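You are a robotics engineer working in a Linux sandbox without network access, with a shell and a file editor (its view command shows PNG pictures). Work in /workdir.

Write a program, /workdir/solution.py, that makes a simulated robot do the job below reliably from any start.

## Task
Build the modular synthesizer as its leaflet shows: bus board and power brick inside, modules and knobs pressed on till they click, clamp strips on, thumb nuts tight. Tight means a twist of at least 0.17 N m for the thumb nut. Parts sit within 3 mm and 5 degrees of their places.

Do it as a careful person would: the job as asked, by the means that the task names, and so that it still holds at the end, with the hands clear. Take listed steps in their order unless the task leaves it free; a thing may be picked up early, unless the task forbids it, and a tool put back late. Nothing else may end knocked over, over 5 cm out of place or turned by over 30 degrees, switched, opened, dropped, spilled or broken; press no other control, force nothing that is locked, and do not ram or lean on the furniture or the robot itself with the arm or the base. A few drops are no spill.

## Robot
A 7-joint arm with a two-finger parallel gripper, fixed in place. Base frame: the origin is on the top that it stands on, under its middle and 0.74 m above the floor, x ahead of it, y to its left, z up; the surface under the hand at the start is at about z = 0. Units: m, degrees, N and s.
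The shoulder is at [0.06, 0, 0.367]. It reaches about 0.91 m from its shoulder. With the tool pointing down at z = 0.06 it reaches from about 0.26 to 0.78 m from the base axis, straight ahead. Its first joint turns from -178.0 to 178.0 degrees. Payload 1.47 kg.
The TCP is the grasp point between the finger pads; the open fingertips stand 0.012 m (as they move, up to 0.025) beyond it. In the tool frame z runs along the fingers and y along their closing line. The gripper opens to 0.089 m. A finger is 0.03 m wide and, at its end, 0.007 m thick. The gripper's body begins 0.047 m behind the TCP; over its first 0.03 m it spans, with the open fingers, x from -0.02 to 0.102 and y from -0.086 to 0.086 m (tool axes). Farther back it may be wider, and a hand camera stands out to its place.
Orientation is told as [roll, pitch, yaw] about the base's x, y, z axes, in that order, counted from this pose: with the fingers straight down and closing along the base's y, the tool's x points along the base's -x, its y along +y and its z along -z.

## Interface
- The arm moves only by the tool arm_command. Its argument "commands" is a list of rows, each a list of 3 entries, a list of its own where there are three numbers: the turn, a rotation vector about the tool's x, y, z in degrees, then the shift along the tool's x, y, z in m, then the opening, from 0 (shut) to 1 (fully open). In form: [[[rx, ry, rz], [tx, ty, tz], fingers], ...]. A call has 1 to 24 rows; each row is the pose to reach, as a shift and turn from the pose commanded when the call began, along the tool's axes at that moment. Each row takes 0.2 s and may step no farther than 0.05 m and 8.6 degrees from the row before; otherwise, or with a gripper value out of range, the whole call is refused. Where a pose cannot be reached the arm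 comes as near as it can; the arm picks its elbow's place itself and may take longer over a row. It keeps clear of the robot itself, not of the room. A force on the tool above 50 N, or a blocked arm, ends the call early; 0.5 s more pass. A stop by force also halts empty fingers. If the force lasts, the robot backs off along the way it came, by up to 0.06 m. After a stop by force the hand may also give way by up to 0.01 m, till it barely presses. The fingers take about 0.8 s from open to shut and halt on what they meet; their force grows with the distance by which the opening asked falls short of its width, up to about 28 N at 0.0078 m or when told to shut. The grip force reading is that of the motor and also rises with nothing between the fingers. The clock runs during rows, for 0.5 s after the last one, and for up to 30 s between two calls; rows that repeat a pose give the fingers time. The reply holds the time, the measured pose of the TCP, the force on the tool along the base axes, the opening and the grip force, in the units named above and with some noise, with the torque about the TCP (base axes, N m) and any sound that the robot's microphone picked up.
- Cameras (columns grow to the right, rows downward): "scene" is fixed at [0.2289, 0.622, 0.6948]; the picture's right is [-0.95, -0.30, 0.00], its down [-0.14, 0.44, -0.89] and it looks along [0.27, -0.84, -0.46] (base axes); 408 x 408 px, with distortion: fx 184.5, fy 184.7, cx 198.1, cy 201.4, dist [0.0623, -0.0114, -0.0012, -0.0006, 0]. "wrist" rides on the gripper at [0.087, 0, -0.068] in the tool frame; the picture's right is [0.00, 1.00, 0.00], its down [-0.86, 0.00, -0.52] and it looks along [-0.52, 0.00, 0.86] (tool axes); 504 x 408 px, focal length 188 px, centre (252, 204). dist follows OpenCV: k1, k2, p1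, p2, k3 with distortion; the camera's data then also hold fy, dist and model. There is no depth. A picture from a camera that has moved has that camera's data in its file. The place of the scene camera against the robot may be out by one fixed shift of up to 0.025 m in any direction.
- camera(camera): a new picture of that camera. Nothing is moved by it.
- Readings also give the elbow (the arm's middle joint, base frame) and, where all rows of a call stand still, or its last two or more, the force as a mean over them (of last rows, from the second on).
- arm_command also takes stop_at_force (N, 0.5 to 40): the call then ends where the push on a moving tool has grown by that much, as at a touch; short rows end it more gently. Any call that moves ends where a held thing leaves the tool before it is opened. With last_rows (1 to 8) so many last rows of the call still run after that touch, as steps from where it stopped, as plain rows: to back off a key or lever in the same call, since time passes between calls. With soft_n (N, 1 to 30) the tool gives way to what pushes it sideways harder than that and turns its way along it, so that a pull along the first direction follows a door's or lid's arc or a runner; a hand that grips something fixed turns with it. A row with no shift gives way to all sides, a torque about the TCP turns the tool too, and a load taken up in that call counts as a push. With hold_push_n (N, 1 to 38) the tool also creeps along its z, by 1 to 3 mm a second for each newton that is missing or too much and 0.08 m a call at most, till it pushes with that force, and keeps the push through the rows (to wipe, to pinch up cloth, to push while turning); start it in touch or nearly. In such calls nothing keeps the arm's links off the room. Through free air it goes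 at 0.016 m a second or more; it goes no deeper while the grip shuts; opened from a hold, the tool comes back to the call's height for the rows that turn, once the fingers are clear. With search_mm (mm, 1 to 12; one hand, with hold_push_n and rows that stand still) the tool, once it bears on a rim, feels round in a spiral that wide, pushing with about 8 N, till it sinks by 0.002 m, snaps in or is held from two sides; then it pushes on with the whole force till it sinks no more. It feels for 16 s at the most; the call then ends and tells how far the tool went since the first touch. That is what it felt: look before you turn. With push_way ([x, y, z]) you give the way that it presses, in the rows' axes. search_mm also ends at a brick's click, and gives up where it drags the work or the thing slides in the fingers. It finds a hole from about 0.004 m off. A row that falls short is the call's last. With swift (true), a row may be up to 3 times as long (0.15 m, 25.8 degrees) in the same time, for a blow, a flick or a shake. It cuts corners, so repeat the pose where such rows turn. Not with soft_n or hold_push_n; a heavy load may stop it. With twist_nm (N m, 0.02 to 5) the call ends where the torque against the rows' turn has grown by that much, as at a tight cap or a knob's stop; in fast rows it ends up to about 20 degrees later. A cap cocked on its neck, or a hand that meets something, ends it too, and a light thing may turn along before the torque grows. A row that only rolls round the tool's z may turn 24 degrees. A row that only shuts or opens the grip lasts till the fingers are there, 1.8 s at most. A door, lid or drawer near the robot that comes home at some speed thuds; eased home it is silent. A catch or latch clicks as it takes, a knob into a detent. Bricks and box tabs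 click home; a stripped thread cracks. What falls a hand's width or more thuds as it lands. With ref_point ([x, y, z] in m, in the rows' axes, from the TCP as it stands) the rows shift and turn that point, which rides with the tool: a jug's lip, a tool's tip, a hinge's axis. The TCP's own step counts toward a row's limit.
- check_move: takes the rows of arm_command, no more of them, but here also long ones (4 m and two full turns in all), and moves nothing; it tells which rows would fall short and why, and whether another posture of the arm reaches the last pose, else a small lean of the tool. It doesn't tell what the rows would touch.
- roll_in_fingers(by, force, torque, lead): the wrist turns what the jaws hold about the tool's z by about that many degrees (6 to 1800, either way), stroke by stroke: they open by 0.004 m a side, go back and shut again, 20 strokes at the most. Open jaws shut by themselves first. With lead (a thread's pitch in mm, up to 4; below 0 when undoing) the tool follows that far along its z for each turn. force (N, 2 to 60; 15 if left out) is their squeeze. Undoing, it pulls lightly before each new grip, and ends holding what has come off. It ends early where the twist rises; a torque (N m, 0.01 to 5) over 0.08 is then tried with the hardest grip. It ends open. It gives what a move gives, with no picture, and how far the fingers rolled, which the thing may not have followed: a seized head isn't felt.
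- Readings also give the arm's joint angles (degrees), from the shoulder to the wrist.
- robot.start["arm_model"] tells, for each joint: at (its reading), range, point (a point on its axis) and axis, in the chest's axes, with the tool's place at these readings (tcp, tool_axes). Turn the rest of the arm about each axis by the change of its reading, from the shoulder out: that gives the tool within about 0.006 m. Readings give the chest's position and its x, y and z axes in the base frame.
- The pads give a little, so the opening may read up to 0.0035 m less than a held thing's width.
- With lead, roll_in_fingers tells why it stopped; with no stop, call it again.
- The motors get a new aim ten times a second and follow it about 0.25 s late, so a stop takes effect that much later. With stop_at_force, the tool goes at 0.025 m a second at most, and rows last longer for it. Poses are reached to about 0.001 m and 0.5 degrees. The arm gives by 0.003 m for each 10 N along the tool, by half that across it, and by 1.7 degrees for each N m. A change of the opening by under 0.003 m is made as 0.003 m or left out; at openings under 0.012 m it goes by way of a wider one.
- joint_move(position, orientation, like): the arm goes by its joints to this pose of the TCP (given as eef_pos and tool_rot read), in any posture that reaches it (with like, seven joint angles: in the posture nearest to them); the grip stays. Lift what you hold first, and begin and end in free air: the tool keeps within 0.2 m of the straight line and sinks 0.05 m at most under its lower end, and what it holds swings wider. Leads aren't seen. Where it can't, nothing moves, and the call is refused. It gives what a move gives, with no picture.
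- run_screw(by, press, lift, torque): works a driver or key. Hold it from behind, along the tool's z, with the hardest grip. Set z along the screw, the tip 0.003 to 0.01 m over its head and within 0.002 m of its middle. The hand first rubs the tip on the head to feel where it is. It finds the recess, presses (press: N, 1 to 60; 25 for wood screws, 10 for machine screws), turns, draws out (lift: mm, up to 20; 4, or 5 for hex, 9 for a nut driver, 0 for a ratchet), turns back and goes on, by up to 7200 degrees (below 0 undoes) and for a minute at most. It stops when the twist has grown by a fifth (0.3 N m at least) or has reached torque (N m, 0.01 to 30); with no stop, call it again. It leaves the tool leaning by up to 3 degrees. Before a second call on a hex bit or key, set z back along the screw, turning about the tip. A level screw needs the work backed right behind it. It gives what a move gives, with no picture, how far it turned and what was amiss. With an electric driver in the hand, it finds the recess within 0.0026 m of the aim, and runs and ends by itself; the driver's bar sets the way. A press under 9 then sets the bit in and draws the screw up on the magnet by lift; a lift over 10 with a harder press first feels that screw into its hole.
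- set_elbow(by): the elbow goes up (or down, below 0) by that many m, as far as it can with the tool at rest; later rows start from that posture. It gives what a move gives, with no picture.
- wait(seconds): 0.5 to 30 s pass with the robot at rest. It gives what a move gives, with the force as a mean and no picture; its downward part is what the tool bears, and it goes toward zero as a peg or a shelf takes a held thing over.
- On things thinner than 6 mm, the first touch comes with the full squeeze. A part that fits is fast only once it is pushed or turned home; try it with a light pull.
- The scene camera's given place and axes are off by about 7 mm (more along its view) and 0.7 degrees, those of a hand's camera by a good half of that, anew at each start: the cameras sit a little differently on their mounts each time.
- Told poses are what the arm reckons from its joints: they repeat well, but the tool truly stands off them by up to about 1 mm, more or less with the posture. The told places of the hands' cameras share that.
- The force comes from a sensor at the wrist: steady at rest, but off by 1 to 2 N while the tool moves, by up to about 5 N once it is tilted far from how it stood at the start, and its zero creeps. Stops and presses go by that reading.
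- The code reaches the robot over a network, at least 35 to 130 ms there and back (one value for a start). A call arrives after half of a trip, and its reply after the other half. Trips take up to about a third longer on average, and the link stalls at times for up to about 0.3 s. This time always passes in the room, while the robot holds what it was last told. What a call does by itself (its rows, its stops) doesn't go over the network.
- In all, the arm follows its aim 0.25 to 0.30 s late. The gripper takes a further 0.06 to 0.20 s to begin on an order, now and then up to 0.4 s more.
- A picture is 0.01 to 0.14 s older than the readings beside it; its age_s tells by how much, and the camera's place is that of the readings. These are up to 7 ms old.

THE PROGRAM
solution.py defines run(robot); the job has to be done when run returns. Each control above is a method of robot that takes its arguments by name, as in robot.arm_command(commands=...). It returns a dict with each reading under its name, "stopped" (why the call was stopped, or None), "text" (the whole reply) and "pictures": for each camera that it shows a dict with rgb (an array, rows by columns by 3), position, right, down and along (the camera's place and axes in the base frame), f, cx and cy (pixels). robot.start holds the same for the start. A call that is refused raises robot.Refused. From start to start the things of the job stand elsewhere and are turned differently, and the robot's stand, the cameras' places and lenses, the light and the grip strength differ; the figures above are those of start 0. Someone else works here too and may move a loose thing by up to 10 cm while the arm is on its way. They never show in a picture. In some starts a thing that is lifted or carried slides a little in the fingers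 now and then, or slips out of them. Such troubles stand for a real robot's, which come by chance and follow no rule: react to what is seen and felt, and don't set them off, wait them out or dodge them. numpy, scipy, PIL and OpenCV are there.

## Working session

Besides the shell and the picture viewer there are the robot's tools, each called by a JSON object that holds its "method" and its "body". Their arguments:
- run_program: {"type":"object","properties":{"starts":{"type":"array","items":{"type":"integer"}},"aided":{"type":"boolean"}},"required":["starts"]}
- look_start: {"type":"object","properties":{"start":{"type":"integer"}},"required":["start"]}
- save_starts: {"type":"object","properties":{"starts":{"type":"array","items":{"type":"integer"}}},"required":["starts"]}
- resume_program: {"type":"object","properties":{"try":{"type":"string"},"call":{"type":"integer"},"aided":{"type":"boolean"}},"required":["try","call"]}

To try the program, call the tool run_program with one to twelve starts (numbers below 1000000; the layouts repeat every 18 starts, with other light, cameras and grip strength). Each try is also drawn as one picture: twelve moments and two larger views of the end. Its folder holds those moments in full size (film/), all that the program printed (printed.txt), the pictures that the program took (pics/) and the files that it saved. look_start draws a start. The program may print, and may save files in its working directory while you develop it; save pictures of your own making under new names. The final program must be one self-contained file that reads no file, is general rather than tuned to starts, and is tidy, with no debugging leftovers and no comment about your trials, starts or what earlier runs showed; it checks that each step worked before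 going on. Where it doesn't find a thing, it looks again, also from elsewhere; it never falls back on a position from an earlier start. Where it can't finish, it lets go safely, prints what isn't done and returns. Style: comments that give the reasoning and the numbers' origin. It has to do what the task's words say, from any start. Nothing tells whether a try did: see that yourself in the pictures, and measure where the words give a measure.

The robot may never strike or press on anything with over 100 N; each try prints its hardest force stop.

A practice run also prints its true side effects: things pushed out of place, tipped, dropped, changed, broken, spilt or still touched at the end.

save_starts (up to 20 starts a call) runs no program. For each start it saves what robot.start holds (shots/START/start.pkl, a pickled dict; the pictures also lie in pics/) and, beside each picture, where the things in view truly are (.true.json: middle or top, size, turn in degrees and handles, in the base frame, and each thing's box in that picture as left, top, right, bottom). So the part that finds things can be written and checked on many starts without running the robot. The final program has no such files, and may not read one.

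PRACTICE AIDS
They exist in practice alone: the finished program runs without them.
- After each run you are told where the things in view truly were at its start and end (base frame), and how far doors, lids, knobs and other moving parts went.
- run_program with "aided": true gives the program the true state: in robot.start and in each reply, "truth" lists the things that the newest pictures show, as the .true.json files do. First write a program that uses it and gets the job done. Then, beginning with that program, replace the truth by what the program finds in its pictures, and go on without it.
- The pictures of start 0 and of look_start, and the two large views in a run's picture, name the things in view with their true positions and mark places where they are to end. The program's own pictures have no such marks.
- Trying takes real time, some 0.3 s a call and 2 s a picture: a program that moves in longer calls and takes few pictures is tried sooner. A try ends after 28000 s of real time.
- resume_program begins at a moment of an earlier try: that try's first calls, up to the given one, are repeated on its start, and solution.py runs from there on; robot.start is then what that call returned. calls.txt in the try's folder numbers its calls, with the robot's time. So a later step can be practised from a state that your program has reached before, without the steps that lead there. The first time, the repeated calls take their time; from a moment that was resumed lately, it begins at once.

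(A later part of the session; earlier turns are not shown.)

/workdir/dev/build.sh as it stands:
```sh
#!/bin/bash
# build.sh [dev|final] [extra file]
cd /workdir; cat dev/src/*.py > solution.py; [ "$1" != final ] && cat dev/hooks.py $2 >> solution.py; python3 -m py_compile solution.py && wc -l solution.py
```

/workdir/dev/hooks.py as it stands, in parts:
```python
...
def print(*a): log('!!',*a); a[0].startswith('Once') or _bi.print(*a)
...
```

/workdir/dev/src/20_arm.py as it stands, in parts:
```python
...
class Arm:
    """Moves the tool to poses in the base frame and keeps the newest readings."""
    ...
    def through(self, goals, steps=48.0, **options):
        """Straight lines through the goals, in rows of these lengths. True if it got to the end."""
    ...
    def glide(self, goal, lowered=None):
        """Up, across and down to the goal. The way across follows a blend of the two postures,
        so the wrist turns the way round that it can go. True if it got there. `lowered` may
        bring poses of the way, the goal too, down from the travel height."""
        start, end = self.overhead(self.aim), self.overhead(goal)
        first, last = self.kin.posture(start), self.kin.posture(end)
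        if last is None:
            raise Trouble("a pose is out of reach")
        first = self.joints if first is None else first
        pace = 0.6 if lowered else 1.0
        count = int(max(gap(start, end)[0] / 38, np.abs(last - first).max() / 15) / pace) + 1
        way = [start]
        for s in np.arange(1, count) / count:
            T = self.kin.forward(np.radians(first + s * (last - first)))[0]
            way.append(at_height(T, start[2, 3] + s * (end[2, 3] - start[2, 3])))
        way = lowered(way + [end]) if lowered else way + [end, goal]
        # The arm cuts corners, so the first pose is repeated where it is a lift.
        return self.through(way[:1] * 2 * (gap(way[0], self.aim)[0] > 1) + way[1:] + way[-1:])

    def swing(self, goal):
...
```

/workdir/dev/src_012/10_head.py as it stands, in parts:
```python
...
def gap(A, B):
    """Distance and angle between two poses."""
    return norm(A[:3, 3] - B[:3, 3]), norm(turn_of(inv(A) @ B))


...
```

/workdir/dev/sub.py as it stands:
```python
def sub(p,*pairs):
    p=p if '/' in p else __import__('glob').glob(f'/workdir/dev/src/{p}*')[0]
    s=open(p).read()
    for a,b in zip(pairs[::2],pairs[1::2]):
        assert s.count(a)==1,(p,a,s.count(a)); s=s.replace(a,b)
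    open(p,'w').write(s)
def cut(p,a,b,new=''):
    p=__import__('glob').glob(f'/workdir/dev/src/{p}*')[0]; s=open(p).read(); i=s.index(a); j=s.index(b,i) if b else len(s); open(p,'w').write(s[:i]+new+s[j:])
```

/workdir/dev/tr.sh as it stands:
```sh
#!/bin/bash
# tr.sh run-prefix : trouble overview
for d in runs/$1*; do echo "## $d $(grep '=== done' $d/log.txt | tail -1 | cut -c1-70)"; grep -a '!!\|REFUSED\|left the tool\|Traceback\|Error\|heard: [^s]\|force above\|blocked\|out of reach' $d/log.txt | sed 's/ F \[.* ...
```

{"method": "run_program", "body": {"starts": [42,43,45,47,49,51,52,53,36,37,39,41], "aided": true}}

```text
start 42: the program crashed; ended at 4 s after 2 calls; force stops 0; side effects: none; picture: runs/013_start42/film.png
truly, at the start (base frame, m): synthesizer case middle [0.47, -0.155, 0.034], turned 136.0 degrees; bus board middle [0.655, 0.01, 0.025], turned 143.0 degrees; power brick middle [0.74, -0.219, 0.013], turned -159.0 degrees; clamp strip middle [0.621, -0.034, 0.022], turned 143.0 degrees; clamp strip middle [0.593, -0.071, 0.022], turned 143.0 degrees; red oscillator module middle [0.776, -0.28, 0.026], turned 135.0 degrees; blue filter module middle [0.676, -0.38, 0.026], turned 135.0 degrees; yellow envelope module middle [0.622, -0.327, 0.026], turned 135.0 degrees; white mixer module middle [0.83, -0.334, 0.026], turned 135.0 degrees; green delay module middle [0.73, -0.434, 0.026], turned 135.0 degrees; thumb nut middle [0.309, -0.033, 0.011], turned 135.0 degrees; thumb nut middle [0.274, 0.002, 0.011], turned 135.0 degrees; thumb nut middle [0.238, 0.038, 0.011], turned 135.0 degrees; thumb nut middle [0.203, 0.073, 0.011], turned 135.0 degrees; encoder knob middle [0.387, 0.045, 0.013], turned 135.0 degrees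; encoder knob middle [0.351, 0.08, 0.013], turned 135.0 degrees
truly, at the end (base frame, m): synthesizer case middle [0.47, -0.155, 0.034], turned 136.0 degrees; bus board middle [0.655, 0.01, 0.025], turned 143.0 degrees; power brick middle [0.74, -0.219, 0.013], turned -159.0 degrees; clamp strip middle [0.621, -0.034, 0.022], turned 143.0 degrees; clamp strip middle [0.593, -0.071, 0.022], turned 143.0 degrees; red oscillator module middle [0.776, -0.28, 0.026], turned 135.0 degrees; blue filter module middle [0.676, -0.38, 0.026], turned 135.0 degrees; yellow envelope module middle [0.622, -0.327, 0.026], turned 135.0 degrees; white mixer module middle [0.83, -0.334, 0.026], turned 135.0 degrees; green delay module middle [0.73, -0.434, 0.026], turned 135.0 degrees; thumb nut middle [0.309, -0.033, 0.011], turned 135.0 degrees; thumb nut middle [0.274, 0.002, 0.011], turned 135.0 degrees; thumb nut middle [0.238, 0.038, 0.011], turned 135.0 degrees; thumb nut middle [0.203, 0.073, 0.011], turned 135.0 degrees; encoder knob middle [0.387, 0.045, 0.013], turned 135.0 degrees; encoder knob middle [0.351, 0.08, 0.013], turned 135.0 degrees
Traceback (most recent call last):
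  File "solution.py", line 1716, in run
    try: _run(robot)
         ~~~~^^^^^^^
  File "solution.py", line 1638, in run
    action()
    ~~~~~~^^
  File "solution.py", line 1609, in build
    scene.find_case()
    ~~~~~~~~~~~~~~~^^
  File "solution.py", line 1058, in find_case
    self.bench = self.calibrate(grounded(found[0][0]))
                 ~~~~~~~~~~~~~~^^^^^^^^^^^^^^^^^^^^^^^
  File "solution.py", line 1684, in w
    r=f(self,*a,**k); after(self,(r,pre),*a); return r
  File "solution.py", line 1074, in calibrate
    arm.travel(shift(*case[:2, 3], z) @ turn(z=bearing) @ shift(out) @ hand(offset, lean))
    ~~~~~~~~~~^^^^^^^^^^^^^^^^^^^^^^^^^^^^^^^^^^^^^^^^^^^^^^^^^^^^^^^^^^^^^^^^^^^^^^^^^^^^
  File "solution.py", line 344, in travel
    if not self.stopped and self.glide(goal, lowered):
                            ~~~~~~~~~~^^^^^^^^^^^^^^^
  File "solution.py", line 314, in glide
    return self.through(way[:1] * 2 * (gap(way[0], self.aim)[0] > 1) + way[1:] + way[-1:])
                        ~~~~~~~~~~~~^~~~~~~~~~~~~~~~~~~~~~~~~~~~~~~~
TypeError: can't multiply sequence by non-int of type 'numpy.bool'

start 43: the program crashed; ended at 4 s after 2 calls; force stops 0; side effects: none; picture: runs/013_start43/film.png
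truly, at the start (base frame, m): synthesizer case middle [0.22, -0.35, 0.034], turned 90.0 degrees; bus board middle [0.464, -0.37, 0.025], turned 87.0 degrees; power brick middle [0.35, -0.571, 0.013], turned 90.0 degrees; clamp strip middle [0.409, -0.368, 0.022], turned 87.0 degrees; clamp strip middle [0.362, -0.366, 0.022], turned 87.0 degrees; red oscillator module middle [0.351, -0.647, 0.026], turned 90.0 degrees; blue filter module middle [0.209, -0.647, 0.026], turned 90.0 degrees; yellow envelope module middle [0.209, -0.571, 0.026], turned 90.0 degrees; white mixer module middle [0.351, -0.723, 0.026], turned 90.0 degrees; green delay module middle [0.209, -0.723, 0.026], turned 90.0 degrees; thumb nut middle [0.195, -0.142, 0.011], turned 90.0 degrees; thumb nut middle [0.195, -0.092, 0.011], turned 90.0 degrees; thumb nut middle [0.195, -0.042, 0.011], turned 90.0 degrees; thumb nut middle [0.195, 0.008, 0.011], turned 90.0 degrees; encoder knob middle [0.305, -0.142, 0.013], turned 90.0 degrees; encoder knob middle [0.305, -0.092, 0.013], turned 90.0 degrees
truly, at the end (base frame, m): synthesizer case middle [0.22, -0.35, 0.034], turned 90.0 degrees; bus board middle [0.464, -0.37, 0.025], turned 87.0 degrees; power brick middle [0.35, -0.571, 0.013], turned 90.0 degrees; clamp strip middle [0.409, -0.368, 0.022], turned 87.0 degrees; clamp strip middle [0.362, -0.366, 0.022], turned 87.0 degrees; red oscillator module middle [0.351, -0.647, 0.026], turned 90.0 degrees; blue filter module middle [0.209, -0.647, 0.026], turned 90.0 degrees; yellow envelope module middle [0.209, -0.571, 0.026], turned 90.0 degrees; white mixer module middle [0.351, -0.723, 0.026], turned 90.0 degrees; green delay module middle [0.209, -0.723, 0.026], turned 90.0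 degrees; thumb nut middle [0.195, -0.142, 0.011], turned 90.0 degrees; thumb nut middle [0.195, -0.092, 0.011], turned 90.0 degrees; thumb nut middle [0.195, -0.042, 0.011], turned 90.0 degrees; thumb nut middle [0.195, 0.008, 0.011], turned 90.0 degrees; encoder knob middle [0.305, -0.142, 0.013], turned 90.0 degrees; encoder knob middle [0.305, -0.092, 0.013], turned 90.0 degrees
Traceback (most recent call last):
  File "solution.py", line 1716, in run
    try: _run(robot)
         ~~~~^^^^^^^
  File "solution.py", line 1638, in run
    action()
    ~~~~~~^^
  File "solution.py", line 1609, in build
    scene.find_case()
    ~~~~~~~~~~~~~~~^^
  File "solution.py", line 1058, in find_case
    self.bench = self.calibrate(grounded(found[0][0]))
                 ~~~~~~~~~~~~~~^^^^^^^^^^^^^^^^^^^^^^^
  File "solution.py", line 1684, in w
    r=f(self,*a,**k); after(self,(r,pre),*a); return r
  File "solution.py", line 1074, in calibrate
    arm.travel(shift(*case[:2, 3], z) @ turn(z=bearing) @ shift(out) @ hand(offset, lean))
    ~~~~~~~~~~^^^^^^^^^^^^^^^^^^^^^^^^^^^^^^^^^^^^^^^^^^^^^^^^^^^^^^^^^^^^^^^^^^^^^^^^^^^^
  File "solution.py", line 344, in travel
    if not self.stopped and self.glide(goal, lowered):
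                            ~~~~~~~~~~^^^^^^^^^^^^^^^
  File "solution.py", line 314, in glide
    return self.through(way[:1] * 2 * (gap(way[0], self.aim)[0] > 1) + way[1:] + way[-1:])
                        ~~~~~~~~~~~~^~~~~~~~~~~~~~~~~~~~~~~~~~~~~~~~
TypeError: can't multiply sequence by non-int of type 'numpy.bool'

start 45: the program crashed; ended at 4 s after 2 calls; force stops 0; side effects: none; picture: runs/013_start45/film.png
truly, at the start (base frame, m): synthesizer case middle [0.474, -0.155, 0.034], turned 137.0 degrees; bus board middle [0.631, 0.02, 0.025], turned 141.0 degrees; power brick middle [0.7, -0.222, 0.013], turned -140.0 degrees; clamp strip middle [0.597, -0.023, 0.022], turned 141.0 degrees; clamp strip middle [0.568, -0.06, 0.022], turned 141.0 degrees; red oscillator module middle [0.776, -0.28, 0.026], turned 135.0 degrees; blue filter module middle [0.676, -0.38, 0.026], turned 135.0 degrees; yellow envelope module middle [0.622, -0.327, 0.026], turned 135.0 degrees; white mixer module middle [0.83, -0.334, 0.026], turned 135.0 degrees; green delay module middle [0.73, -0.434, 0.026], turned 135.0 degrees; thumb nut middle [0.309, -0.033, 0.011], turned 135.0 degrees; thumb nut middle [0.274, 0.002, 0.011], turned 135.0 degrees; thumb nut middle [0.238, 0.038, 0.011], turned 135.0 degrees; thumb nut middle [0.203, 0.073, 0.011], turned 135.0 degrees; encoder knob middle [0.387, 0.045, 0.013], turned 135.0 degrees; encoder knob middle [0.351, 0.08, 0.013], turned 135.0 degrees
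truly, at the end (base frame, m): synthesizer case middle [0.474, -0.155, 0.034], turned 137.0 degrees; bus board middle [0.631, 0.02, 0.025], turned 141.0 degrees; power brick middle [0.7, -0.222, 0.013], turned -140.0 degrees; clamp strip middle [0.597, -0.023, 0.022], turned 141.0 degrees; clamp strip middle [0.568, -0.06, 0.022], turned 141.0 degrees; red oscillator module middle [0.776, -0.28, 0.026], turned 135.0 degrees; blue filter module middle [0.676, -0.38, 0.026], turned 135.0 degrees; yellow envelope module middle [0.622, -0.327, 0.026], turned 135.0 degrees; white mixer module middle [0.83, -0.334, 0.026], turned 135.0 degrees; green delay module middle [0.73, -0.434, 0.026], turned 135.0 degrees; thumb nut middle [0.309, -0.033, 0.011], turned 135.0 degrees; thumb nut middle [0.274, 0.002, 0.011], turned 135.0 degrees; thumb nut middle [0.238, 0.038, 0.011], turned 135.0 degrees; thumb nut middle [0.203, 0.073, 0.011], turned 135.0 degrees; encoder knob middle [0.387, 0.045, 0.013], turned 135.0 degrees; encoder knob middle [0.351, 0.08, 0.013], turned 135.0 degrees
Traceback (most recent call last):
  File "solution.py", line 1716, in run
    try: _run(robot)
         ~~~~^^^^^^^
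  File "solution.py", line 1638, in run
    action()
    ~~~~~~^^
  File "solution.py", line 1609, in build
    scene.find_case()
    ~~~~~~~~~~~~~~~^^
  File "solution.py", line 1058, in find_case
    self.bench = self.calibrate(grounded(found[0][0]))
                 ~~~~~~~~~~~~~~^^^^^^^^^^^^^^^^^^^^^^^
  File "solution.py", line 1684, in w
    r=f(self,*a,**k); after(self,(r,pre),*a); return r
  File "solution.py", line 1074, in calibrate
    arm.travel(shift(*case[:2, 3], z) @ turn(z=bearing) @ shift(out) @ hand(offset, lean))
    ~~~~~~~~~~^^^^^^^^^^^^^^^^^^^^^^^^^^^^^^^^^^^^^^^^^^^^^^^^^^^^^^^^^^^^^^^^^^^^^^^^^^^^
  File "solution.py", line 344, in travel
    if not self.stopped and self.glide(goal, lowered):
                            ~~~~~~~~~~^^^^^^^^^^^^^^^
  File "solution.py", line 314, in glide
    return self.through(way[:1] * 2 * (gap(way[0], self.aim)[0] > 1) + way[1:] + way[-1:])
                        ~~~~~~~~~~~~^~~~~~~~~~~~~~~~~~~~~~~~~~~~~~~~
TypeError: can't multiply sequence by non-int of type 'numpy.bool'

start 47: the program crashed; ended at 4 s after 2 calls; force stops 0; side effects: none; picture: runs/013_start47/film.png
truly, at the start (base frame, m): synthesizer case middle [0.467, -0.15, 0.034], turned 136.0 degrees; bus board middle [0.611, -0.005, 0.025], turned 135.0 degrees; power brick middle [0.741, -0.209, 0.013], turned -138.0 degrees; clamp strip middle [0.572, -0.044, 0.022], turned 135.0 degrees; clamp strip middle [0.539, -0.077, 0.022], turned 135.0 degrees; red oscillator module middle [0.776, -0.28, 0.026], turned 135.0 degrees; blue filter module middle [0.676, -0.38, 0.026], turned 135.0 degrees; yellow envelope module middle [0.622, -0.327, 0.026], turned 135.0 degrees; white mixer module middle [0.83, -0.334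, 0.026], turned 135.0 degrees; green delay module middle [0.73, -0.434, 0.026], turned 135.0 degrees; thumb nut middle [0.309, -0.033, 0.011], turned 135.0 degrees; thumb nut middle [0.274, 0.002, 0.011], turned 135.0 degrees; thumb nut middle [0.238, 0.038, 0.011], turned 135.0 degrees; thumb nut middle [0.203, 0.073, 0.011], turned 135.0 degrees; encoder knob middle [0.387, 0.045, 0.013], turned 135.0 degrees; encoder knob middle [0.351, 0.08, 0.013], turned 135.0 degrees
truly, at the end (base frame, m): synthesizer case middle [0.467, -0.15, 0.034], turned 136.0 degrees; bus board middle [0.611, -0.005, 0.025], turned 135.0 degrees; power brick middle [0.741, -0.209, 0.013], turned -138.0 degrees; clamp strip middle [0.572, -0.044, 0.022], turned 135.0 degrees; clamp strip middle [0.539, -0.077, 0.022], turned 135.0 degrees; red oscillator module middle [0.776, -0.28, 0.026], turned 135.0 degrees; blue filter module middle [0.676, -0.38, 0.026], turned 135.0 degrees; yellow envelope module middle [0.622, -0.327, 0.026], turned 135.0 degrees; white mixer module middle [0.83, -0.334, 0.026], turned 135.0 degrees; green delay module middle [0.73, -0.434, 0.026], turned 135.0 degrees; thumb nut middle [0.309, -0.033, 0.011], turned 135.0 degrees; thumb nut middle [0.274, 0.002, 0.011], turned 135.0 degrees; thumb nut middle [0.238, 0.038, 0.011], turned 135.0 degrees; thumb nut middle [0.203, 0.073, 0.011], turned 135.0 degrees; encoder knob middle [0.387, 0.045, 0.013], turned 135.0 degrees; encoder knob middle [0.351, 0.08, 0.013], turned 135.0 degrees
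Traceback (most recent call last):
  File "solution.py", line 1716, in run
    try: _run(robot)
         ~~~~^^^^^^^
  File "solution.py", line 1638, in run
    action()
    ~~~~~~^^
  File "solution.py", line 1609, in build
    scene.find_case()
    ~~~~~~~~~~~~~~~^^
  File "solution.py", line 1058, in find_case
    self.bench = self.calibrate(grounded(found[0][0]))
                 ~~~~~~~~~~~~~~^^^^^^^^^^^^^^^^^^^^^^^
  File "solution.py", line 1684, in w
    r=f(self,*a,**k); after(self,(r,pre),*a); return r
  File "solution.py", line 1074, in calibrate
    arm.travel(shift(*case[:2, 3], z) @ turn(z=bearing) @ shift(out) @ hand(offset, lean))
    ~~~~~~~~~~^^^^^^^^^^^^^^^^^^^^^^^^^^^^^^^^^^^^^^^^^^^^^^^^^^^^^^^^^^^^^^^^^^^^^^^^^^^^
  File "solution.py", line 344, in travel
    if not self.stopped and self.glide(goal, lowered):
                            ~~~~~~~~~~^^^^^^^^^^^^^^^
  File "solution.py", line 314, in glide
    return self.through(way[:1] * 2 * (gap(way[0], self.aim)[0] > 1) + way[1:] + way[-1:])
                        ~~~~~~~~~~~~^~~~~~~~~~~~~~~~~~~~~~~~~~~~~~~~
TypeError: can't multiply sequence by non-int of type 'numpy.bool'

start 49: the program crashed; ended at 4 s after 2 calls; force stops 0; side effects: none; picture: runs/013_start49/film.png
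truly, at the start (base frame, m): synthesizer case middle [0.474, -0.163, 0.034], turned 135.0 degrees; bus board middle [0.678, 0.009, 0.015], turned -47.0 degrees; power brick middle [0.737, -0.225, 0.013], turned 62.0 degrees; clamp strip middle [0.6, -0.049, 0.022], turned 133.0 degrees; clamp strip middle [0.566, -0.081, 0.022], turned 133.0 degrees; red oscillator module middle [0.776, -0.28, 0.026], turned 135.0 degrees; blue filter module middle [0.676, -0.38, 0.026], turned 135.0 degrees; yellow envelope module middle [0.622, -0.327, 0.026], turned 135.0 degrees; white mixer module middle [0.83, -0.334, 0.026], turned 135.0 degrees; green delay module middle [0.73, -0.434, 0.026], turned 135.0 degrees; thumb nut middle [0.296, -0.039, 0.011], turned 128.0 degrees; thumb nut middle [0.265, 0.0, 0.011], turned 128.0 degrees; thumb nut middle [0.235, 0.04, 0.011], turned 128.0 degrees; thumb nut middle [0.204, 0.079, 0.011], turned 128.0 degrees; encoder knob middle [0.383, 0.028, 0.013], turned 128.0 degrees; encoder knob middle [0.352, 0.068, 0.013], turned 128.0 degrees
truly, at the end (base frame, m): synthesizer case middle [0.474, -0.163, 0.034], turned 135.0 degrees; bus board middle [0.678, 0.009, 0.015], turned -47.0 degrees; power brick middle [0.737, -0.225, 0.013], turned 62.0 degrees; clamp strip middle [0.6, -0.049, 0.022], turned 133.0 degrees; clamp strip middle [0.566, -0.081, 0.022], turned 133.0 degrees; red oscillator module middle [0.776, -0.28, 0.026], turned 135.0 degrees; blue filter module middle [0.676, -0.38, 0.026], turned 135.0 degrees; yellow envelope module middle [0.622, -0.327, 0.026], turned 135.0 degrees; white mixer module middle [0.83, -0.334, 0.026], turned 135.0 degrees; green delay module middle [0.73, -0.434, 0.026], turned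 135.0 degrees; thumb nut middle [0.296, -0.039, 0.011], turned 128.0 degrees; thumb nut middle [0.265, 0.0, 0.011], turned 128.0 degrees; thumb nut middle [0.235, 0.04, 0.011], turned 128.0 degrees; thumb nut middle [0.204, 0.079, 0.011], turned 128.0 degrees; encoder knob middle [0.383, 0.028, 0.013], turned 128.0 degrees; encoder knob middle [0.352, 0.068, 0.013], turned 128.0 degrees
Traceback (most recent call last):
  File "solution.py", line 1716, in run
    try: _run(robot)
         ~~~~^^^^^^^
  File "solution.py", line 1638, in run
    action()
    ~~~~~~^^
  File "solution.py", line 1609, in build
    scene.find_case()
    ~~~~~~~~~~~~~~~^^
  File "solution.py", line 1058, in find_case
    self.bench = self.calibrate(grounded(found[0][0]))
                 ~~~~~~~~~~~~~~^^^^^^^^^^^^^^^^^^^^^^^
  File "solution.py", line 1684, in w
    r=f(self,*a,**k); after(self,(r,pre),*a); return r
  File "solution.py", line 1074, in calibrate
    arm.travel(shift(*case[:2, 3], z) @ turn(z=bearing) @ shift(out) @ hand(offset, lean))
    ~~~~~~~~~~^^^^^^^^^^^^^^^^^^^^^^^^^^^^^^^^^^^^^^^^^^^^^^^^^^^^^^^^^^^^^^^^^^^^^^^^^^^^
  File "solution.py", line 344, in travel
    if not self.stopped and self.glide(goal, lowered):
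                            ~~~~~~~~~~^^^^^^^^^^^^^^^
  File "solution.py", line 314, in glide
    return self.through(way[:1] * 2 * (gap(way[0], self.aim)[0] > 1) + way[1:] + way[-1:])
                        ~~~~~~~~~~~~^~~~~~~~~~~~~~~~~~~~~~~~~~~~~~~~
TypeError: can't multiply sequence by non-int of type 'numpy.bool'

start 51: the program crashed; ended at 4 s after 2 calls; force stops 0; side effects: none; picture: runs/013_start51/film.png
truly, at the start (base frame, m): synthesizer case middle [0.474, -0.163, 0.034], turned 135.0 degrees; bus board middle [0.741, -0.105, 0.016], turned -41.0 degrees; power brick middle [0.699, -0.23, 0.013], turned -171.0 degrees; clamp strip middle [0.613, -0.052, 0.022], turned 139.0 degrees; clamp strip middle [0.582, -0.088, 0.022], turned 139.0 degrees; red oscillator module middle [0.776, -0.28, 0.026], turned 135.0 degrees; blue filter module middle [0.676, -0.38, 0.026], turned 135.0 degrees; yellow envelope module middle [0.605, -0.332, 0.026], turned 132.0 degrees; white mixer module middle [0.83, -0.334, 0.026], turned 135.0 degrees; green delay module middle [0.73, -0.434, 0.026], turned 135.0 degrees; thumb nut middle [0.299, -0.043, 0.011], turned 133.0 degrees; thumb nut middle [0.265, -0.007, 0.011], turned 133.0 degrees; thumb nut middle [0.231, 0.03, 0.011], turned 133.0 degrees; encoder knob middle [0.38, 0.031, 0.013], turned 133.0 degrees; encoder knob middle [0.346, 0.068, 0.013], turned 133.0 degrees; encoder knob middle [0.306, 0.031, 0.013], turned 133.0 degrees
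truly, at the end (base frame, m): synthesizer case middle [0.474, -0.163, 0.034], turned 135.0 degrees; bus board middle [0.741, -0.105, 0.016], turned -41.0 degrees; power brick middle [0.699, -0.23, 0.013], turned -171.0 degrees; clamp strip middle [0.613, -0.052, 0.022], turned 139.0 degrees; clamp strip middle [0.582, -0.088, 0.022], turned 139.0 degrees; red oscillator module middle [0.776, -0.28, 0.026], turned 135.0 degrees; blue filter module middle [0.676, -0.38, 0.026], turned 135.0 degrees; yellow envelope module middle [0.605, -0.332, 0.026], turned 132.0 degrees; white mixer module middle [0.83, -0.334, 0.026], turned 135.0 degrees; green delay module middle [0.73, -0.434, 0.026], turned 135.0 degrees; thumb nut middle [0.299, -0.043, 0.011], turned 133.0 degrees; thumb nut middle [0.265, -0.007, 0.011], turned 133.0 degrees; thumb nut middle [0.231, 0.03, 0.011], turned 133.0 degrees; thumb nut middle [0.197, 0.067, 0.011], turned 133.0 degrees; encoder knob middle [0.38, 0.031, 0.013], turned 133.0 degrees; encoder knob middle [0.346, 0.068, 0.013], turned 133.0 degrees
Traceback (most recent call last):
  File "solution.py", line 1716, in run
    try: _run(robot)
         ~~~~^^^^^^^
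  File "solution.py", line 1638, in run
    action()
    ~~~~~~^^
  File "solution.py", line 1609, in build
    scene.find_case()
    ~~~~~~~~~~~~~~~^^
  File "solution.py", line 1058, in find_case
    self.bench = self.calibrate(grounded(found[0][0]))
                 ~~~~~~~~~~~~~~^^^^^^^^^^^^^^^^^^^^^^^
  File "solution.py", line 1684, in w
    r=f(self,*a,**k); after(self,(r,pre),*a); return r
  File "solution.py", line 1074, in calibrate
    arm.travel(shift(*case[:2, 3], z) @ turn(z=bearing) @ shift(out) @ hand(offset, lean))
    ~~~~~~~~~~^^^^^^^^^^^^^^^^^^^^^^^^^^^^^^^^^^^^^^^^^^^^^^^^^^^^^^^^^^^^^^^^^^^^^^^^^^^^
  File "solution.py", line 344, in travel
    if not self.stopped and self.glide(goal, lowered):
                            ~~~~~~~~~~^^^^^^^^^^^^^^^
  File "solution.py", line 314, in glide
    return self.through(way[:1] * 2 * (gap(way[0], self.aim)[0] > 1) + way[1:] + way[-1:])
                        ~~~~~~~~~~~~^~~~~~~~~~~~~~~~~~~~~~~~~~~~~~~~
TypeError: can't multiply sequence by non-int of type 'numpy.bool'

start 52: the program crashed; ended at 4 s after 2 calls; force stops 0; side effects: none; picture: runs/013_start52/film.png
truly, at the start (base frame, m): synthesizer case middle [0.474, -0.163, 0.034], turned 135.0 degrees; bus board middle [0.632, 0.019, 0.025], turned 131.0 degrees; power brick middle [0.722, -0.227, 0.013], turned 135.0 degrees; clamp strip middle [0.591, -0.017, 0.022], turned 131.0 degrees; clamp strip middle [0.555, -0.048, 0.022], turned 131.0 degrees; red oscillator module middle [0.776, -0.28, 0.026], turned 135.0 degrees; blue filter module middle [0.676, -0.38, 0.026], turned 135.0 degrees; yellow envelope module middle [0.622, -0.327, 0.026], turned 135.0 degrees; white mixer module middle [0.83, -0.334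, 0.026], turned 135.0 degrees; green delay module middle [0.73, -0.434, 0.026], turned 135.0 degrees; thumb nut middle [0.309, -0.033, 0.011], turned 135.0 degrees; thumb nut middle [0.274, 0.002, 0.011], turned 135.0 degrees; thumb nut middle [0.238, 0.038, 0.011], turned 135.0 degrees; thumb nut middle [0.203, 0.073, 0.011], turned 135.0 degrees; encoder knob middle [0.387, 0.045, 0.013], turned 135.0 degrees; encoder knob middle [0.351, 0.08, 0.013], turned 135.0 degrees
truly, at the end (base frame, m): synthesizer case middle [0.474, -0.163, 0.034], turned 135.0 degrees; bus board middle [0.632, 0.019, 0.025], turned 131.0 degrees; power brick middle [0.722, -0.227, 0.013], turned 135.0 degrees; clamp strip middle [0.591, -0.017, 0.022], turned 131.0 degrees; clamp strip middle [0.555, -0.048, 0.022], turned 131.0 degrees; red oscillator module middle [0.776, -0.28, 0.026], turned 135.0 degrees; blue filter module middle [0.676, -0.38, 0.026], turned 135.0 degrees; yellow envelope module middle [0.622, -0.327, 0.026], turned 135.0 degrees; white mixer module middle [0.83, -0.334, 0.026], turned 135.0 degrees; green delay module middle [0.73, -0.434, 0.026], turned 135.0 degrees; thumb nut middle [0.309, -0.033, 0.011], turned 135.0 degrees; thumb nut middle [0.274, 0.002, 0.011], turned 135.0 degrees; thumb nut middle [0.238, 0.038, 0.011], turned 135.0 degrees; thumb nut middle [0.203, 0.073, 0.011], turned 135.0 degrees; encoder knob middle [0.387, 0.045, 0.013], turned 135.0 degrees; encoder knob middle [0.351, 0.08, 0.013], turned 135.0 degrees
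Traceback (most recent call last):
  File "solution.py", line 1716, in run
    try: _run(robot)
         ~~~~^^^^^^^
  File "solution.py", line 1638, in run
    action()
    ~~~~~~^^
  File "solution.py", line 1609, in build
    scene.find_case()
    ~~~~~~~~~~~~~~~^^
  File "solution.py", line 1058, in find_case
    self.bench = self.calibrate(grounded(found[0][0]))
                 ~~~~~~~~~~~~~~^^^^^^^^^^^^^^^^^^^^^^^
  File "solution.py", line 1684, in w
    r=f(self,*a,**k); after(self,(r,pre),*a); return r
  File "solution.py", line 1074, in calibrate
    arm.travel(shift(*case[:2, 3], z) @ turn(z=bearing) @ shift(out) @ hand(offset, lean))
    ~~~~~~~~~~^^^^^^^^^^^^^^^^^^^^^^^^^^^^^^^^^^^^^^^^^^^^^^^^^^^^^^^^^^^^^^^^^^^^^^^^^^^^
  File "solution.py", line 344, in travel
    if not self.stopped and self.glide(goal, lowered):
                            ~~~~~~~~~~^^^^^^^^^^^^^^^
  File "solution.py", line 314, in glide
    return self.through(way[:1] * 2 * (gap(way[0], self.aim)[0] > 1) + way[1:] + way[-1:])
                        ~~~~~~~~~~~~^~~~~~~~~~~~~~~~~~~~~~~~~~~~~~~~
TypeError: can't multiply sequence by non-int of type 'numpy.bool'

start 53: the program crashed; ended at 4 s after 2 calls; force stops 0; side effects: none; picture: runs/013_start53/film.png
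truly, at the start (base frame, m): synthesizer case middle [0.474, -0.163, 0.034], turned 135.0 degrees; bus board middle [0.634, 0.018, 0.025], turned 135.0 degrees; power brick middle [0.748, -0.196, 0.013], turned 82.0 degrees; clamp strip middle [0.595, -0.021, 0.022], turned 135.0 degrees; clamp strip middle [0.562, -0.054, 0.022], turned 135.0 degrees; red oscillator module middle [0.776, -0.28, 0.026], turned 135.0 degrees; blue filter module middle [0.676, -0.38, 0.026], turned 135.0 degrees; yellow envelope module middle [0.622, -0.327, 0.026], turned 135.0 degrees; white mixer module middle [0.83, -0.334, 0.026], turned 135.0 degrees; green delay module middle [0.73, -0.434, 0.026], turned 135.0 degrees; thumb nut middle [0.309, -0.033, 0.011], turned 135.0 degrees; thumb nut middle [0.274, 0.002, 0.011], turned 135.0 degrees; thumb nut middle [0.238, 0.038, 0.011], turned 135.0 degrees; thumb nut middle [0.203, 0.073, 0.011], turned 135.0 degrees; encoder knob middle [0.387, 0.045, 0.013], turned 135.0 degrees; encoder knob middle [0.351, 0.08, 0.013], turned 135.0 degrees
truly, at the end (base frame, m): synthesizer case middle [0.474, -0.163, 0.034], turned 135.0 degrees; bus board middle [0.634, 0.018, 0.025], turned 135.0 degrees; power brick middle [0.748, -0.196, 0.013], turned 82.0 degrees; clamp strip middle [0.595, -0.021, 0.022], turned 135.0 degrees; clamp strip middle [0.562, -0.054, 0.022], turned 135.0 degrees; red oscillator module middle [0.776, -0.28, 0.026], turned 135.0 degrees; blue filter module middle [0.676, -0.38, 0.026], turned 135.0 degrees; yellow envelope module middle [0.622, -0.327, 0.026], turned 135.0 degrees; white mixer module middle [0.83, -0.334, 0.026], turned 135.0 degrees; green delay module middle [0.73, -0.434, 0.026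], turned 135.0 degrees; thumb nut middle [0.309, -0.033, 0.011], turned 135.0 degrees; thumb nut middle [0.274, 0.002, 0.011], turned 135.0 degrees; thumb nut middle [0.238, 0.038, 0.011], turned 135.0 degrees; thumb nut middle [0.203, 0.073, 0.011], turned 135.0 degrees; encoder knob middle [0.387, 0.045, 0.013], turned 135.0 degrees; encoder knob middle [0.316, 0.115, 0.013], turned 135.0 degrees
Traceback (most recent call last):
  File "solution.py", line 1716, in run
    try: _run(robot)
         ~~~~^^^^^^^
  File "solution.py", line 1638, in run
    action()
    ~~~~~~^^
  File "solution.py", line 1609, in build
    scene.find_case()
    ~~~~~~~~~~~~~~~^^
  File "solution.py", line 1058, in find_case
    self.bench = self.calibrate(grounded(found[0][0]))
                 ~~~~~~~~~~~~~~^^^^^^^^^^^^^^^^^^^^^^^
  File "solution.py", line 1684, in w
    r=f(self,*a,**k); after(self,(r,pre),*a); return r
  File "solution.py", line 1074, in calibrate
    arm.travel(shift(*case[:2, 3], z) @ turn(z=bearing) @ shift(out) @ hand(offset, lean))
    ~~~~~~~~~~^^^^^^^^^^^^^^^^^^^^^^^^^^^^^^^^^^^^^^^^^^^^^^^^^^^^^^^^^^^^^^^^^^^^^^^^^^^^
  File "solution.py", line 344, in travel
    if not self.stopped and self.glide(goal, lowered):
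                            ~~~~~~~~~~^^^^^^^^^^^^^^^
  File "solution.py", line 314, in glide
    return self.through(way[:1] * 2 * (gap(way[0], self.aim)[0] > 1) + way[1:] + way[-1:])
                        ~~~~~~~~~~~~^~~~~~~~~~~~~~~~~~~~~~~~~~~~~~~~
TypeError: can't multiply sequence by non-int of type 'numpy.bool'

start 36: the program crashed; ended at 4 s after 2 calls; force stops 0; side effects: none; picture: runs/013_start36/film.png
truly, at the start (base frame, m): synthesizer case middle [0.474, -0.163, 0.034], turned 135.0 degrees; bus board middle [0.68, 0.005, 0.016], turned -38.0 degrees; power brick middle [0.711, -0.249, 0.013], turned -166.0 degrees; clamp strip middle [0.608, -0.056, 0.022], turned 142.0 degrees; clamp strip middle [0.579, -0.093, 0.022], turned 142.0 degrees; red oscillator module middle [0.776, -0.28, 0.026], turned 135.0 degrees; blue filter module middle [0.676, -0.38, 0.026], turned 135.0 degrees; yellow envelope module middle [0.622, -0.327, 0.026], turned 135.0 degrees; white mixer module middle [0.83, -0.334, 0.026], turned 135.0 degrees; green delay module middle [0.73, -0.434, 0.026], turned 135.0 degrees; thumb nut middle [0.309, -0.033, 0.011], turned 135.0 degrees; thumb nut middle [0.274, 0.002, 0.011], turned 135.0 degrees; thumb nut middle [0.238, 0.038, 0.011], turned 135.0 degrees; thumb nut middle [0.203, 0.073, 0.011], turned 135.0 degrees; encoder knob middle [0.387, 0.045, 0.013], turned 135.0 degrees; encoder knob middle [0.351, 0.08, 0.013], turned 135.0 degrees
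truly, at the end (base frame, m): synthesizer case middle [0.474, -0.163, 0.034], turned 135.0 degrees; bus board middle [0.68, 0.005, 0.016], turned -38.0 degrees; power brick middle [0.711, -0.249, 0.013], turned -166.0 degrees; clamp strip middle [0.608, -0.056, 0.022], turned 142.0 degrees; clamp strip middle [0.579, -0.093, 0.022], turned 142.0 degrees; red oscillator module middle [0.776, -0.28, 0.026], turned 135.0 degrees; blue filter module middle [0.676, -0.38, 0.026], turned 135.0 degrees; yellow envelope module middle [0.622, -0.327, 0.026], turned 135.0 degrees; white mixer module middle [0.83, -0.334, 0.026], turned 135.0 degrees; green delay module middle [0.73, -0.434, 0.026], turned 135.0 degrees; thumb nut middle [0.309, -0.033, 0.011], turned 135.0 degrees; thumb nut middle [0.274, 0.002, 0.011], turned 135.0 degrees; thumb nut middle [0.238, 0.038, 0.011], turned 135.0 degrees; thumb nut middle [0.203, 0.073, 0.011], turned 135.0 degrees; encoder knob middle [0.387, 0.045, 0.013], turned 135.0 degrees; encoder knob middle [0.351, 0.08, 0.013], turned 135.0 degrees
Traceback (most recent call last):
  File "solution.py", line 1716, in run
    try: _run(robot)
         ~~~~^^^^^^^
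  File "solution.py", line 1638, in run
    action()
    ~~~~~~^^
  File "solution.py", line 1609, in build
    scene.find_case()
    ~~~~~~~~~~~~~~~^^
  File "solution.py", line 1058, in find_case
    self.bench = self.calibrate(grounded(found[0][0]))
                 ~~~~~~~~~~~~~~^^^^^^^^^^^^^^^^^^^^^^^
  File "solution.py", line 1684, in w
    r=f(self,*a,**k); after(self,(r,pre),*a); return r
  File "solution.py", line 1074, in calibrate
    arm.travel(shift(*case[:2, 3], z) @ turn(z=bearing) @ shift(out) @ hand(offset, lean))
    ~~~~~~~~~~^^^^^^^^^^^^^^^^^^^^^^^^^^^^^^^^^^^^^^^^^^^^^^^^^^^^^^^^^^^^^^^^^^^^^^^^^^^^
  File "solution.py", line 344, in travel
    if not self.stopped and self.glide(goal, lowered):
                            ~~~~~~~~~~^^^^^^^^^^^^^^^
  File "solution.py", line 314, in glide
    return self.through(way[:1] * 2 * (gap(way[0], self.aim)[0] > 1) + way[1:] + way[-1:])
                        ~~~~~~~~~~~~^~~~~~~~~~~~~~~~~~~~~~~~~~~~~~~~
TypeError: can't multiply sequence by non-int of type 'numpy.bool'

start 37: the program crashed; ended at 4 s after 2 calls; force stops 0; side effects: none; picture: runs/013_start37/film.png
truly, at the start (base frame, m): synthesizer case middle [0.474, -0.163, 0.034], turned 135.0 degrees; bus board middle [0.724, -0.042, 0.02], turned 118.0 degrees; power brick middle [0.722, -0.227, 0.013], turned 135.0 degrees; clamp strip middle [0.621, -0.034, 0.022], turned 134.0 degrees; clamp strip middle [0.588, -0.066, 0.022], turned 134.0 degrees; red oscillator module middle [0.776, -0.28, 0.026], turned 135.0 degrees; blue filter module middle [0.676, -0.38, 0.026], turned 135.0 degrees; yellow envelope module middle [0.622, -0.327, 0.026], turned 135.0 degrees; white mixer module middle [0.83, -0.334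, 0.026], turned 135.0 degrees; green delay module middle [0.73, -0.434, 0.026], turned 135.0 degrees; thumb nut middle [0.301, -0.031, 0.011], turned 135.0 degrees; thumb nut middle [0.266, 0.005, 0.011], turned 135.0 degrees; thumb nut middle [0.231, 0.041, 0.011], turned 135.0 degrees; thumb nut middle [0.196, 0.076, 0.011], turned 135.0 degrees; encoder knob middle [0.379, 0.046, 0.013], turned 135.0 degrees; encoder knob middle [0.344, 0.082, 0.013], turned 135.0 degrees
truly, at the end (base frame, m): synthesizer case middle [0.474, -0.163, 0.034], turned 135.0 degrees; bus board middle [0.724, -0.042, 0.02], turned 118.0 degrees; power brick middle [0.722, -0.227, 0.013], turned 135.0 degrees; clamp strip middle [0.621, -0.034, 0.022], turned 134.0 degrees; clamp strip middle [0.588, -0.066, 0.022], turned 134.0 degrees; red oscillator module middle [0.776, -0.28, 0.026], turned 135.0 degrees; blue filter module middle [0.676, -0.38, 0.026], turned 135.0 degrees; yellow envelope module middle [0.622, -0.327, 0.026], turned 135.0 degrees; white mixer module middle [0.83, -0.334, 0.026], turned 135.0 degrees; green delay module middle [0.73, -0.434, 0.026], turned 135.0 degrees; thumb nut middle [0.301, -0.031, 0.011], turned 135.0 degrees; thumb nut middle [0.266, 0.005, 0.011], turned 135.0 degrees; thumb nut middle [0.231, 0.041, 0.011], turned 135.0 degrees; thumb nut middle [0.196, 0.076, 0.011], turned 135.0 degrees; encoder knob middle [0.379, 0.046, 0.013], turned 135.0 degrees; encoder knob middle [0.344, 0.082, 0.013], turned 135.0 degrees
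Traceback (most recent call last):
  File "solution.py", line 1716, in run
    try: _run(robot)
         ~~~~^^^^^^^
  File "solution.py", line 1638, in run
    action()
    ~~~~~~^^
  File "solution.py", line 1609, in build
    scene.find_case()
    ~~~~~~~~~~~~~~~^^
  File "solution.py", line 1058, in find_case
    self.bench = self.calibrate(grounded(found[0][0]))
                 ~~~~~~~~~~~~~~^^^^^^^^^^^^^^^^^^^^^^^
  File "solution.py", line 1684, in w
    r=f(self,*a,**k); after(self,(r,pre),*a); return r
  File "solution.py", line 1074, in calibrate
    arm.travel(shift(*case[:2, 3], z) @ turn(z=bearing) @ shift(out) @ hand(offset, lean))
    ~~~~~~~~~~^^^^^^^^^^^^^^^^^^^^^^^^^^^^^^^^^^^^^^^^^^^^^^^^^^^^^^^^^^^^^^^^^^^^^^^^^^^^
  File "solution.py", line 344, in travel
    if not self.stopped and self.glide(goal, lowered):
                            ~~~~~~~~~~^^^^^^^^^^^^^^^
  File "solution.py", line 314, in glide
    return self.through(way[:1] * 2 * (gap(way[0], self.aim)[0] > 1) + way[1:] + way[-1:])
                        ~~~~~~~~~~~~^~~~~~~~~~~~~~~~~~~~~~~~~~~~~~~~
TypeError: can't multiply sequence by non-int of type 'numpy.bool'

start 39: the program crashed; ended at 3 s after 2 calls; force stops 0; side effects: none; picture: runs/013_start39/film.png
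truly, at the start (base frame, m): synthesizer case middle [0.474, -0.163, 0.034], turned 135.0 degrees; bus board middle [0.64, -0.013, 0.025], turned 132.0 degrees; power brick middle [0.747, -0.216, 0.013], turned 120.0 degrees; clamp strip middle [0.599, -0.05, 0.022], turned 132.0 degrees; clamp strip middle [0.564, -0.082, 0.022], turned 132.0 degrees; red oscillator module middle [0.776, -0.28, 0.026], turned 135.0 degrees; blue filter module middle [0.676, -0.38, 0.026], turned 135.0 degrees; yellow envelope module middle [0.622, -0.327, 0.026], turned 135.0 degrees; white mixer module middle [0.83, -0.334, 0.026], turned 135.0 degrees; green delay module middle [0.73, -0.434, 0.026], turned 135.0 degrees; thumb nut middle [0.308, -0.035, 0.011], turned 136.0 degrees; thumb nut middle [0.272, -0.001, 0.011], turned 136.0 degrees; thumb nut middle [0.236, 0.034, 0.011], turned 136.0 degrees; thumb nut middle [0.2, 0.068, 0.011], turned 136.0 degrees; encoder knob middle [0.384, 0.044, 0.013], turned 136.0 degrees; encoder knob middle [0.348, 0.079, 0.013], turned 136.0 degrees
truly, at the end (base frame, m): synthesizer case middle [0.474, -0.163, 0.034], turned 135.0 degrees; bus board middle [0.64, -0.013, 0.025], turned 132.0 degrees; power brick middle [0.747, -0.216, 0.013], turned 120.0 degrees; clamp strip middle [0.599, -0.05, 0.022], turned 132.0 degrees; clamp strip middle [0.564, -0.082, 0.022], turned 132.0 degrees; red oscillator module middle [0.776, -0.28, 0.026], turned 135.0 degrees; blue filter module middle [0.676, -0.38, 0.026], turned 135.0 degrees; yellow envelope module middle [0.622, -0.327, 0.026], turned 135.0 degrees; white mixer module middle [0.83, -0.334, 0.026], turned 135.0 degrees; green delay module middle [0.73, -0.434, 0.026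], turned 135.0 degrees; thumb nut middle [0.308, -0.035, 0.011], turned 136.0 degrees; thumb nut middle [0.272, -0.001, 0.011], turned 136.0 degrees; thumb nut middle [0.236, 0.034, 0.011], turned 136.0 degrees; thumb nut middle [0.2, 0.068, 0.011], turned 136.0 degrees; encoder knob middle [0.384, 0.044, 0.013], turned 136.0 degrees; encoder knob middle [0.348, 0.079, 0.013], turned 136.0 degrees
Traceback (most recent call last):
  File "solution.py", line 1716, in run
    try: _run(robot)
         ~~~~^^^^^^^
  File "solution.py", line 1638, in run
    action()
    ~~~~~~^^
  File "solution.py", line 1609, in build
    scene.find_case()
    ~~~~~~~~~~~~~~~^^
  File "solution.py", line 1058, in find_case
    self.bench = self.calibrate(grounded(found[0][0]))
                 ~~~~~~~~~~~~~~^^^^^^^^^^^^^^^^^^^^^^^
  File "solution.py", line 1684, in w
    r=f(self,*a,**k); after(self,(r,pre),*a); return r
  File "solution.py", line 1074, in calibrate
    arm.travel(shift(*case[:2, 3], z) @ turn(z=bearing) @ shift(out) @ hand(offset, lean))
    ~~~~~~~~~~^^^^^^^^^^^^^^^^^^^^^^^^^^^^^^^^^^^^^^^^^^^^^^^^^^^^^^^^^^^^^^^^^^^^^^^^^^^^
  File "solution.py", line 344, in travel
    if not self.stopped and self.glide(goal, lowered):
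                            ~~~~~~~~~~^^^^^^^^^^^^^^^
  File "solution.py", line 314, in glide
    return self.through(way[:1] * 2 * (gap(way[0], self.aim)[0] > 1) + way[1:] + way[-1:])
                        ~~~~~~~~~~~~^~~~~~~~~~~~~~~~~~~~~~~~~~~~~~~~
TypeError: can't multiply sequence by non-int of type 'numpy.bool'

start 41: the program crashed; ended at 4 s after 2 calls; force stops 0; side effects: none; picture: runs/013_start41/film.png
truly, at the start (base frame, m): synthesizer case middle [0.474, -0.163, 0.034], turned 135.0 degrees; bus board middle [0.533, 0.115, 0.016], turned -54.0 degrees; power brick middle [0.746, -0.178, 0.013], turned -113.0 degrees; clamp strip middle [0.597, -0.02, 0.022], turned 143.0 degrees; clamp strip middle [0.568, -0.057, 0.022], turned 143.0 degrees; red oscillator module middle [0.775, -0.266, 0.026], turned 135.0 degrees; blue filter module middle [0.676, -0.367, 0.026], turned 135.0 degrees; yellow envelope module middle [0.622, -0.314, 0.026], turned 135.0 degrees; white mixer module middle [0.83, -0.32, 0.026], turned 135.0 degrees; green delay module middle [0.73, -0.421, 0.026], turned 135.0 degrees; thumb nut middle [0.294, -0.04, 0.011], turned 132.0 degrees; thumb nut middle [0.261, -0.003, 0.011], turned 132.0 degrees; thumb nut middle [0.228, 0.034, 0.011], turned 132.0 degrees; thumb nut middle [0.195, 0.072, 0.011], turned 132.0 degrees; encoder knob middle [0.376, 0.033, 0.013], turned 132.0 degrees; encoder knob middle [0.343, 0.07, 0.013], turned 132.0 degrees
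truly, at the end (base frame, m): synthesizer case middle [0.474, -0.163, 0.034], turned 135.0 degrees; bus board middle [0.533, 0.115, 0.016], turned -54.0 degrees; power brick middle [0.746, -0.178, 0.013], turned -113.0 degrees; clamp strip middle [0.597, -0.02, 0.022], turned 143.0 degrees; clamp strip middle [0.568, -0.057, 0.022], turned 143.0 degrees; red oscillator module middle [0.775, -0.266, 0.026], turned 135.0 degrees; blue filter module middle [0.676, -0.367, 0.026], turned 135.0 degrees; yellow envelope module middle [0.622, -0.314, 0.026], turned 135.0 degrees; white mixer module middle [0.83, -0.32, 0.026], turned 135.0 degrees; green delay module middle [0.73, -0.421, 0.026], turned 135.0 degrees; thumb nut middle [0.294, -0.04, 0.011], turned 132.0 degrees; thumb nut middle [0.261, -0.003, 0.011], turned 132.0 degrees; thumb nut middle [0.228, 0.034, 0.011], turned 132.0 degrees; thumb nut middle [0.195, 0.072, 0.011], turned 132.0 degrees; encoder knob middle [0.376, 0.033, 0.013], turned 132.0 degrees; encoder knob middle [0.343, 0.07, 0.013], turned 132.0 degrees
Traceback (most recent call last):
  File "solution.py", line 1716, in run
    try: _run(robot)
         ~~~~^^^^^^^
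  File "solution.py", line 1638, in run
    action()
    ~~~~~~^^
  File "solution.py", line 1609, in build
    scene.find_case()
    ~~~~~~~~~~~~~~~^^
  File "solution.py", line 1058, in find_case
    self.bench = self.calibrate(grounded(found[0][0]))
                 ~~~~~~~~~~~~~~^^^^^^^^^^^^^^^^^^^^^^^
  File "solution.py", line 1684, in w
    r=f(self,*a,**k); after(self,(r,pre),*a); return r
  File "solution.py", line 1074, in calibrate
    arm.travel(shift(*case[:2, 3], z) @ turn(z=bearing) @ shift(out) @ hand(offset, lean))
    ~~~~~~~~~~^^^^^^^^^^^^^^^^^^^^^^^^^^^^^^^^^^^^^^^^^^^^^^^^^^^^^^^^^^^^^^^^^^^^^^^^^^^^
  File "solution.py", line 344, in travel
    if not self.stopped and self.glide(goal, lowered):
                            ~~~~~~~~~~^^^^^^^^^^^^^^^
  File "solution.py", line 314, in glide
    return self.through(way[:1] * 2 * (gap(way[0], self.aim)[0] > 1) + way[1:] + way[-1:])
                        ~~~~~~~~~~~~^~~~~~~~~~~~~~~~~~~~~~~~~~~~~~~~
TypeError: can't multiply sequence by non-int of type 'numpy.bool'
```

```bash
cd /workdir; rm -rf runs/013_*; python3 - <<'E'
exec(open('/workdir/dev/sub.py').read())
sub('20','''        # The arm cuts corners, so the first pose is repeated where it is a lift.
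        return self.through(way[:1] * 2 * (gap(way[0], self.aim)[0] > 1) + way[1:] + way[-1:])
''','''        lift = way[:1] * 2 if gap(way[0], self.aim)[0] > 1 else []      # twice, as the arm cuts corners
        return self.through(lift + way[1:] + way[-1:])
''')
E
cat > dev/cap.py <<'E'

# ---- smoke test: ends early
CAP=330
_call3=Arm.call
class _End(Exception): pass
def _call4(self,control,**k):
    if _S['t']>CAP: raise _End
    return _call3(self,control,**k)
Arm.call=_call4
_run2=run
def run(robot):
    try: _run2(robot)
    except _End: _bi.print('capped')
E
dev/build.sh dev dev/cap.py
```

```text
1730 solution.py
```

{"method": "run_program", "body": {"starts": [41], "aided": true}}

```text
start 41: the program ran to its end; ended at 334 s after 171 calls; force stops 0; side effects: synth strip0 is still touched; picture: runs/014_start41/film.png
truly, at the start (base frame, m): synthesizer case middle [0.474, -0.163, 0.034], turned 135.0 degrees; bus board middle [0.533, 0.115, 0.016], turned -54.0 degrees; power brick middle [0.746, -0.178, 0.013], turned -113.0 degrees; clamp strip middle [0.597, -0.02, 0.022], turned 143.0 degrees; clamp strip middle [0.568, -0.057, 0.022], turned 143.0 degrees; red oscillator module middle [0.775, -0.266, 0.026], turned 135.0 degrees; blue filter module middle [0.676, -0.367, 0.026], turned 135.0 degrees; yellow envelope module middle [0.622, -0.314, 0.026], turned 135.0 degrees; white mixer module middle [0.83, -0.32, 0.026], turned 135.0 degrees; green delay module middle [0.73, -0.421, 0.026], turned 135.0 degrees; thumb nut middle [0.294, -0.04, 0.011], turned 132.0 degrees; thumb nut middle [0.261, -0.003, 0.011], turned 132.0 degrees; thumb nut middle [0.228, 0.034, 0.011], turned 132.0 degrees; thumb nut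 middle [0.195, 0.072, 0.011], turned 132.0 degrees; encoder knob middle [0.376, 0.033, 0.013], turned 132.0 degrees; encoder knob middle [0.343, 0.07, 0.013], turned 132.0 degrees
truly, at the end (base frame, m): synthesizer case middle [0.474, -0.163, 0.034], turned 135.0 degrees; clamp strip middle [0.515, -0.122, 0.059], turned 135.0 degrees; clamp strip middle [0.433, -0.204, 0.054], turned 135.0 degrees; red oscillator module middle [0.532, -0.22, 0.05], turned 135.0 degrees; blue filter module middle [0.503, -0.191, 0.05], turned 135.0 degrees; yellow envelope module middle [0.474, -0.163, 0.05], turned 135.0 degrees; white mixer module middle [0.416, -0.105, 0.05], turned 135.0 degrees; green delay module middle [0.445, -0.134, 0.05], turned 135.0 degrees; thumb nut middle [0.294, -0.04, 0.011], turned 132.0 degrees; thumb nut middle [0.261, -0.003, 0.011], turned 132.0 degrees; thumb nut middle [0.228, 0.034, 0.011], turned 132.0 degrees; thumb nut middle [0.195, 0.072, 0.011], turned 132.0 degrees; encoder knob middle [0.376, 0.033, 0.013], turned 132.0 degrees; encoder knob middle [0.343, 0.07, 0.013], turned 132.0 degrees; encoder knob middle [0.302, 0.033, 0.013], turned 132.0 degrees; encoder knob middle [0.31, 0.107, 0.013], turned 132.0 degrees
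capped
```

```bash
cd /workdir; dev/tr.sh 014; dev/build.sh dev
```

```text
## runs/014_start41  314.1 === done clamp strip [ 0. 58. 50.] real 335 cpu 20
 333.5 Traceback (most recent call last):
1717 solution.py
```

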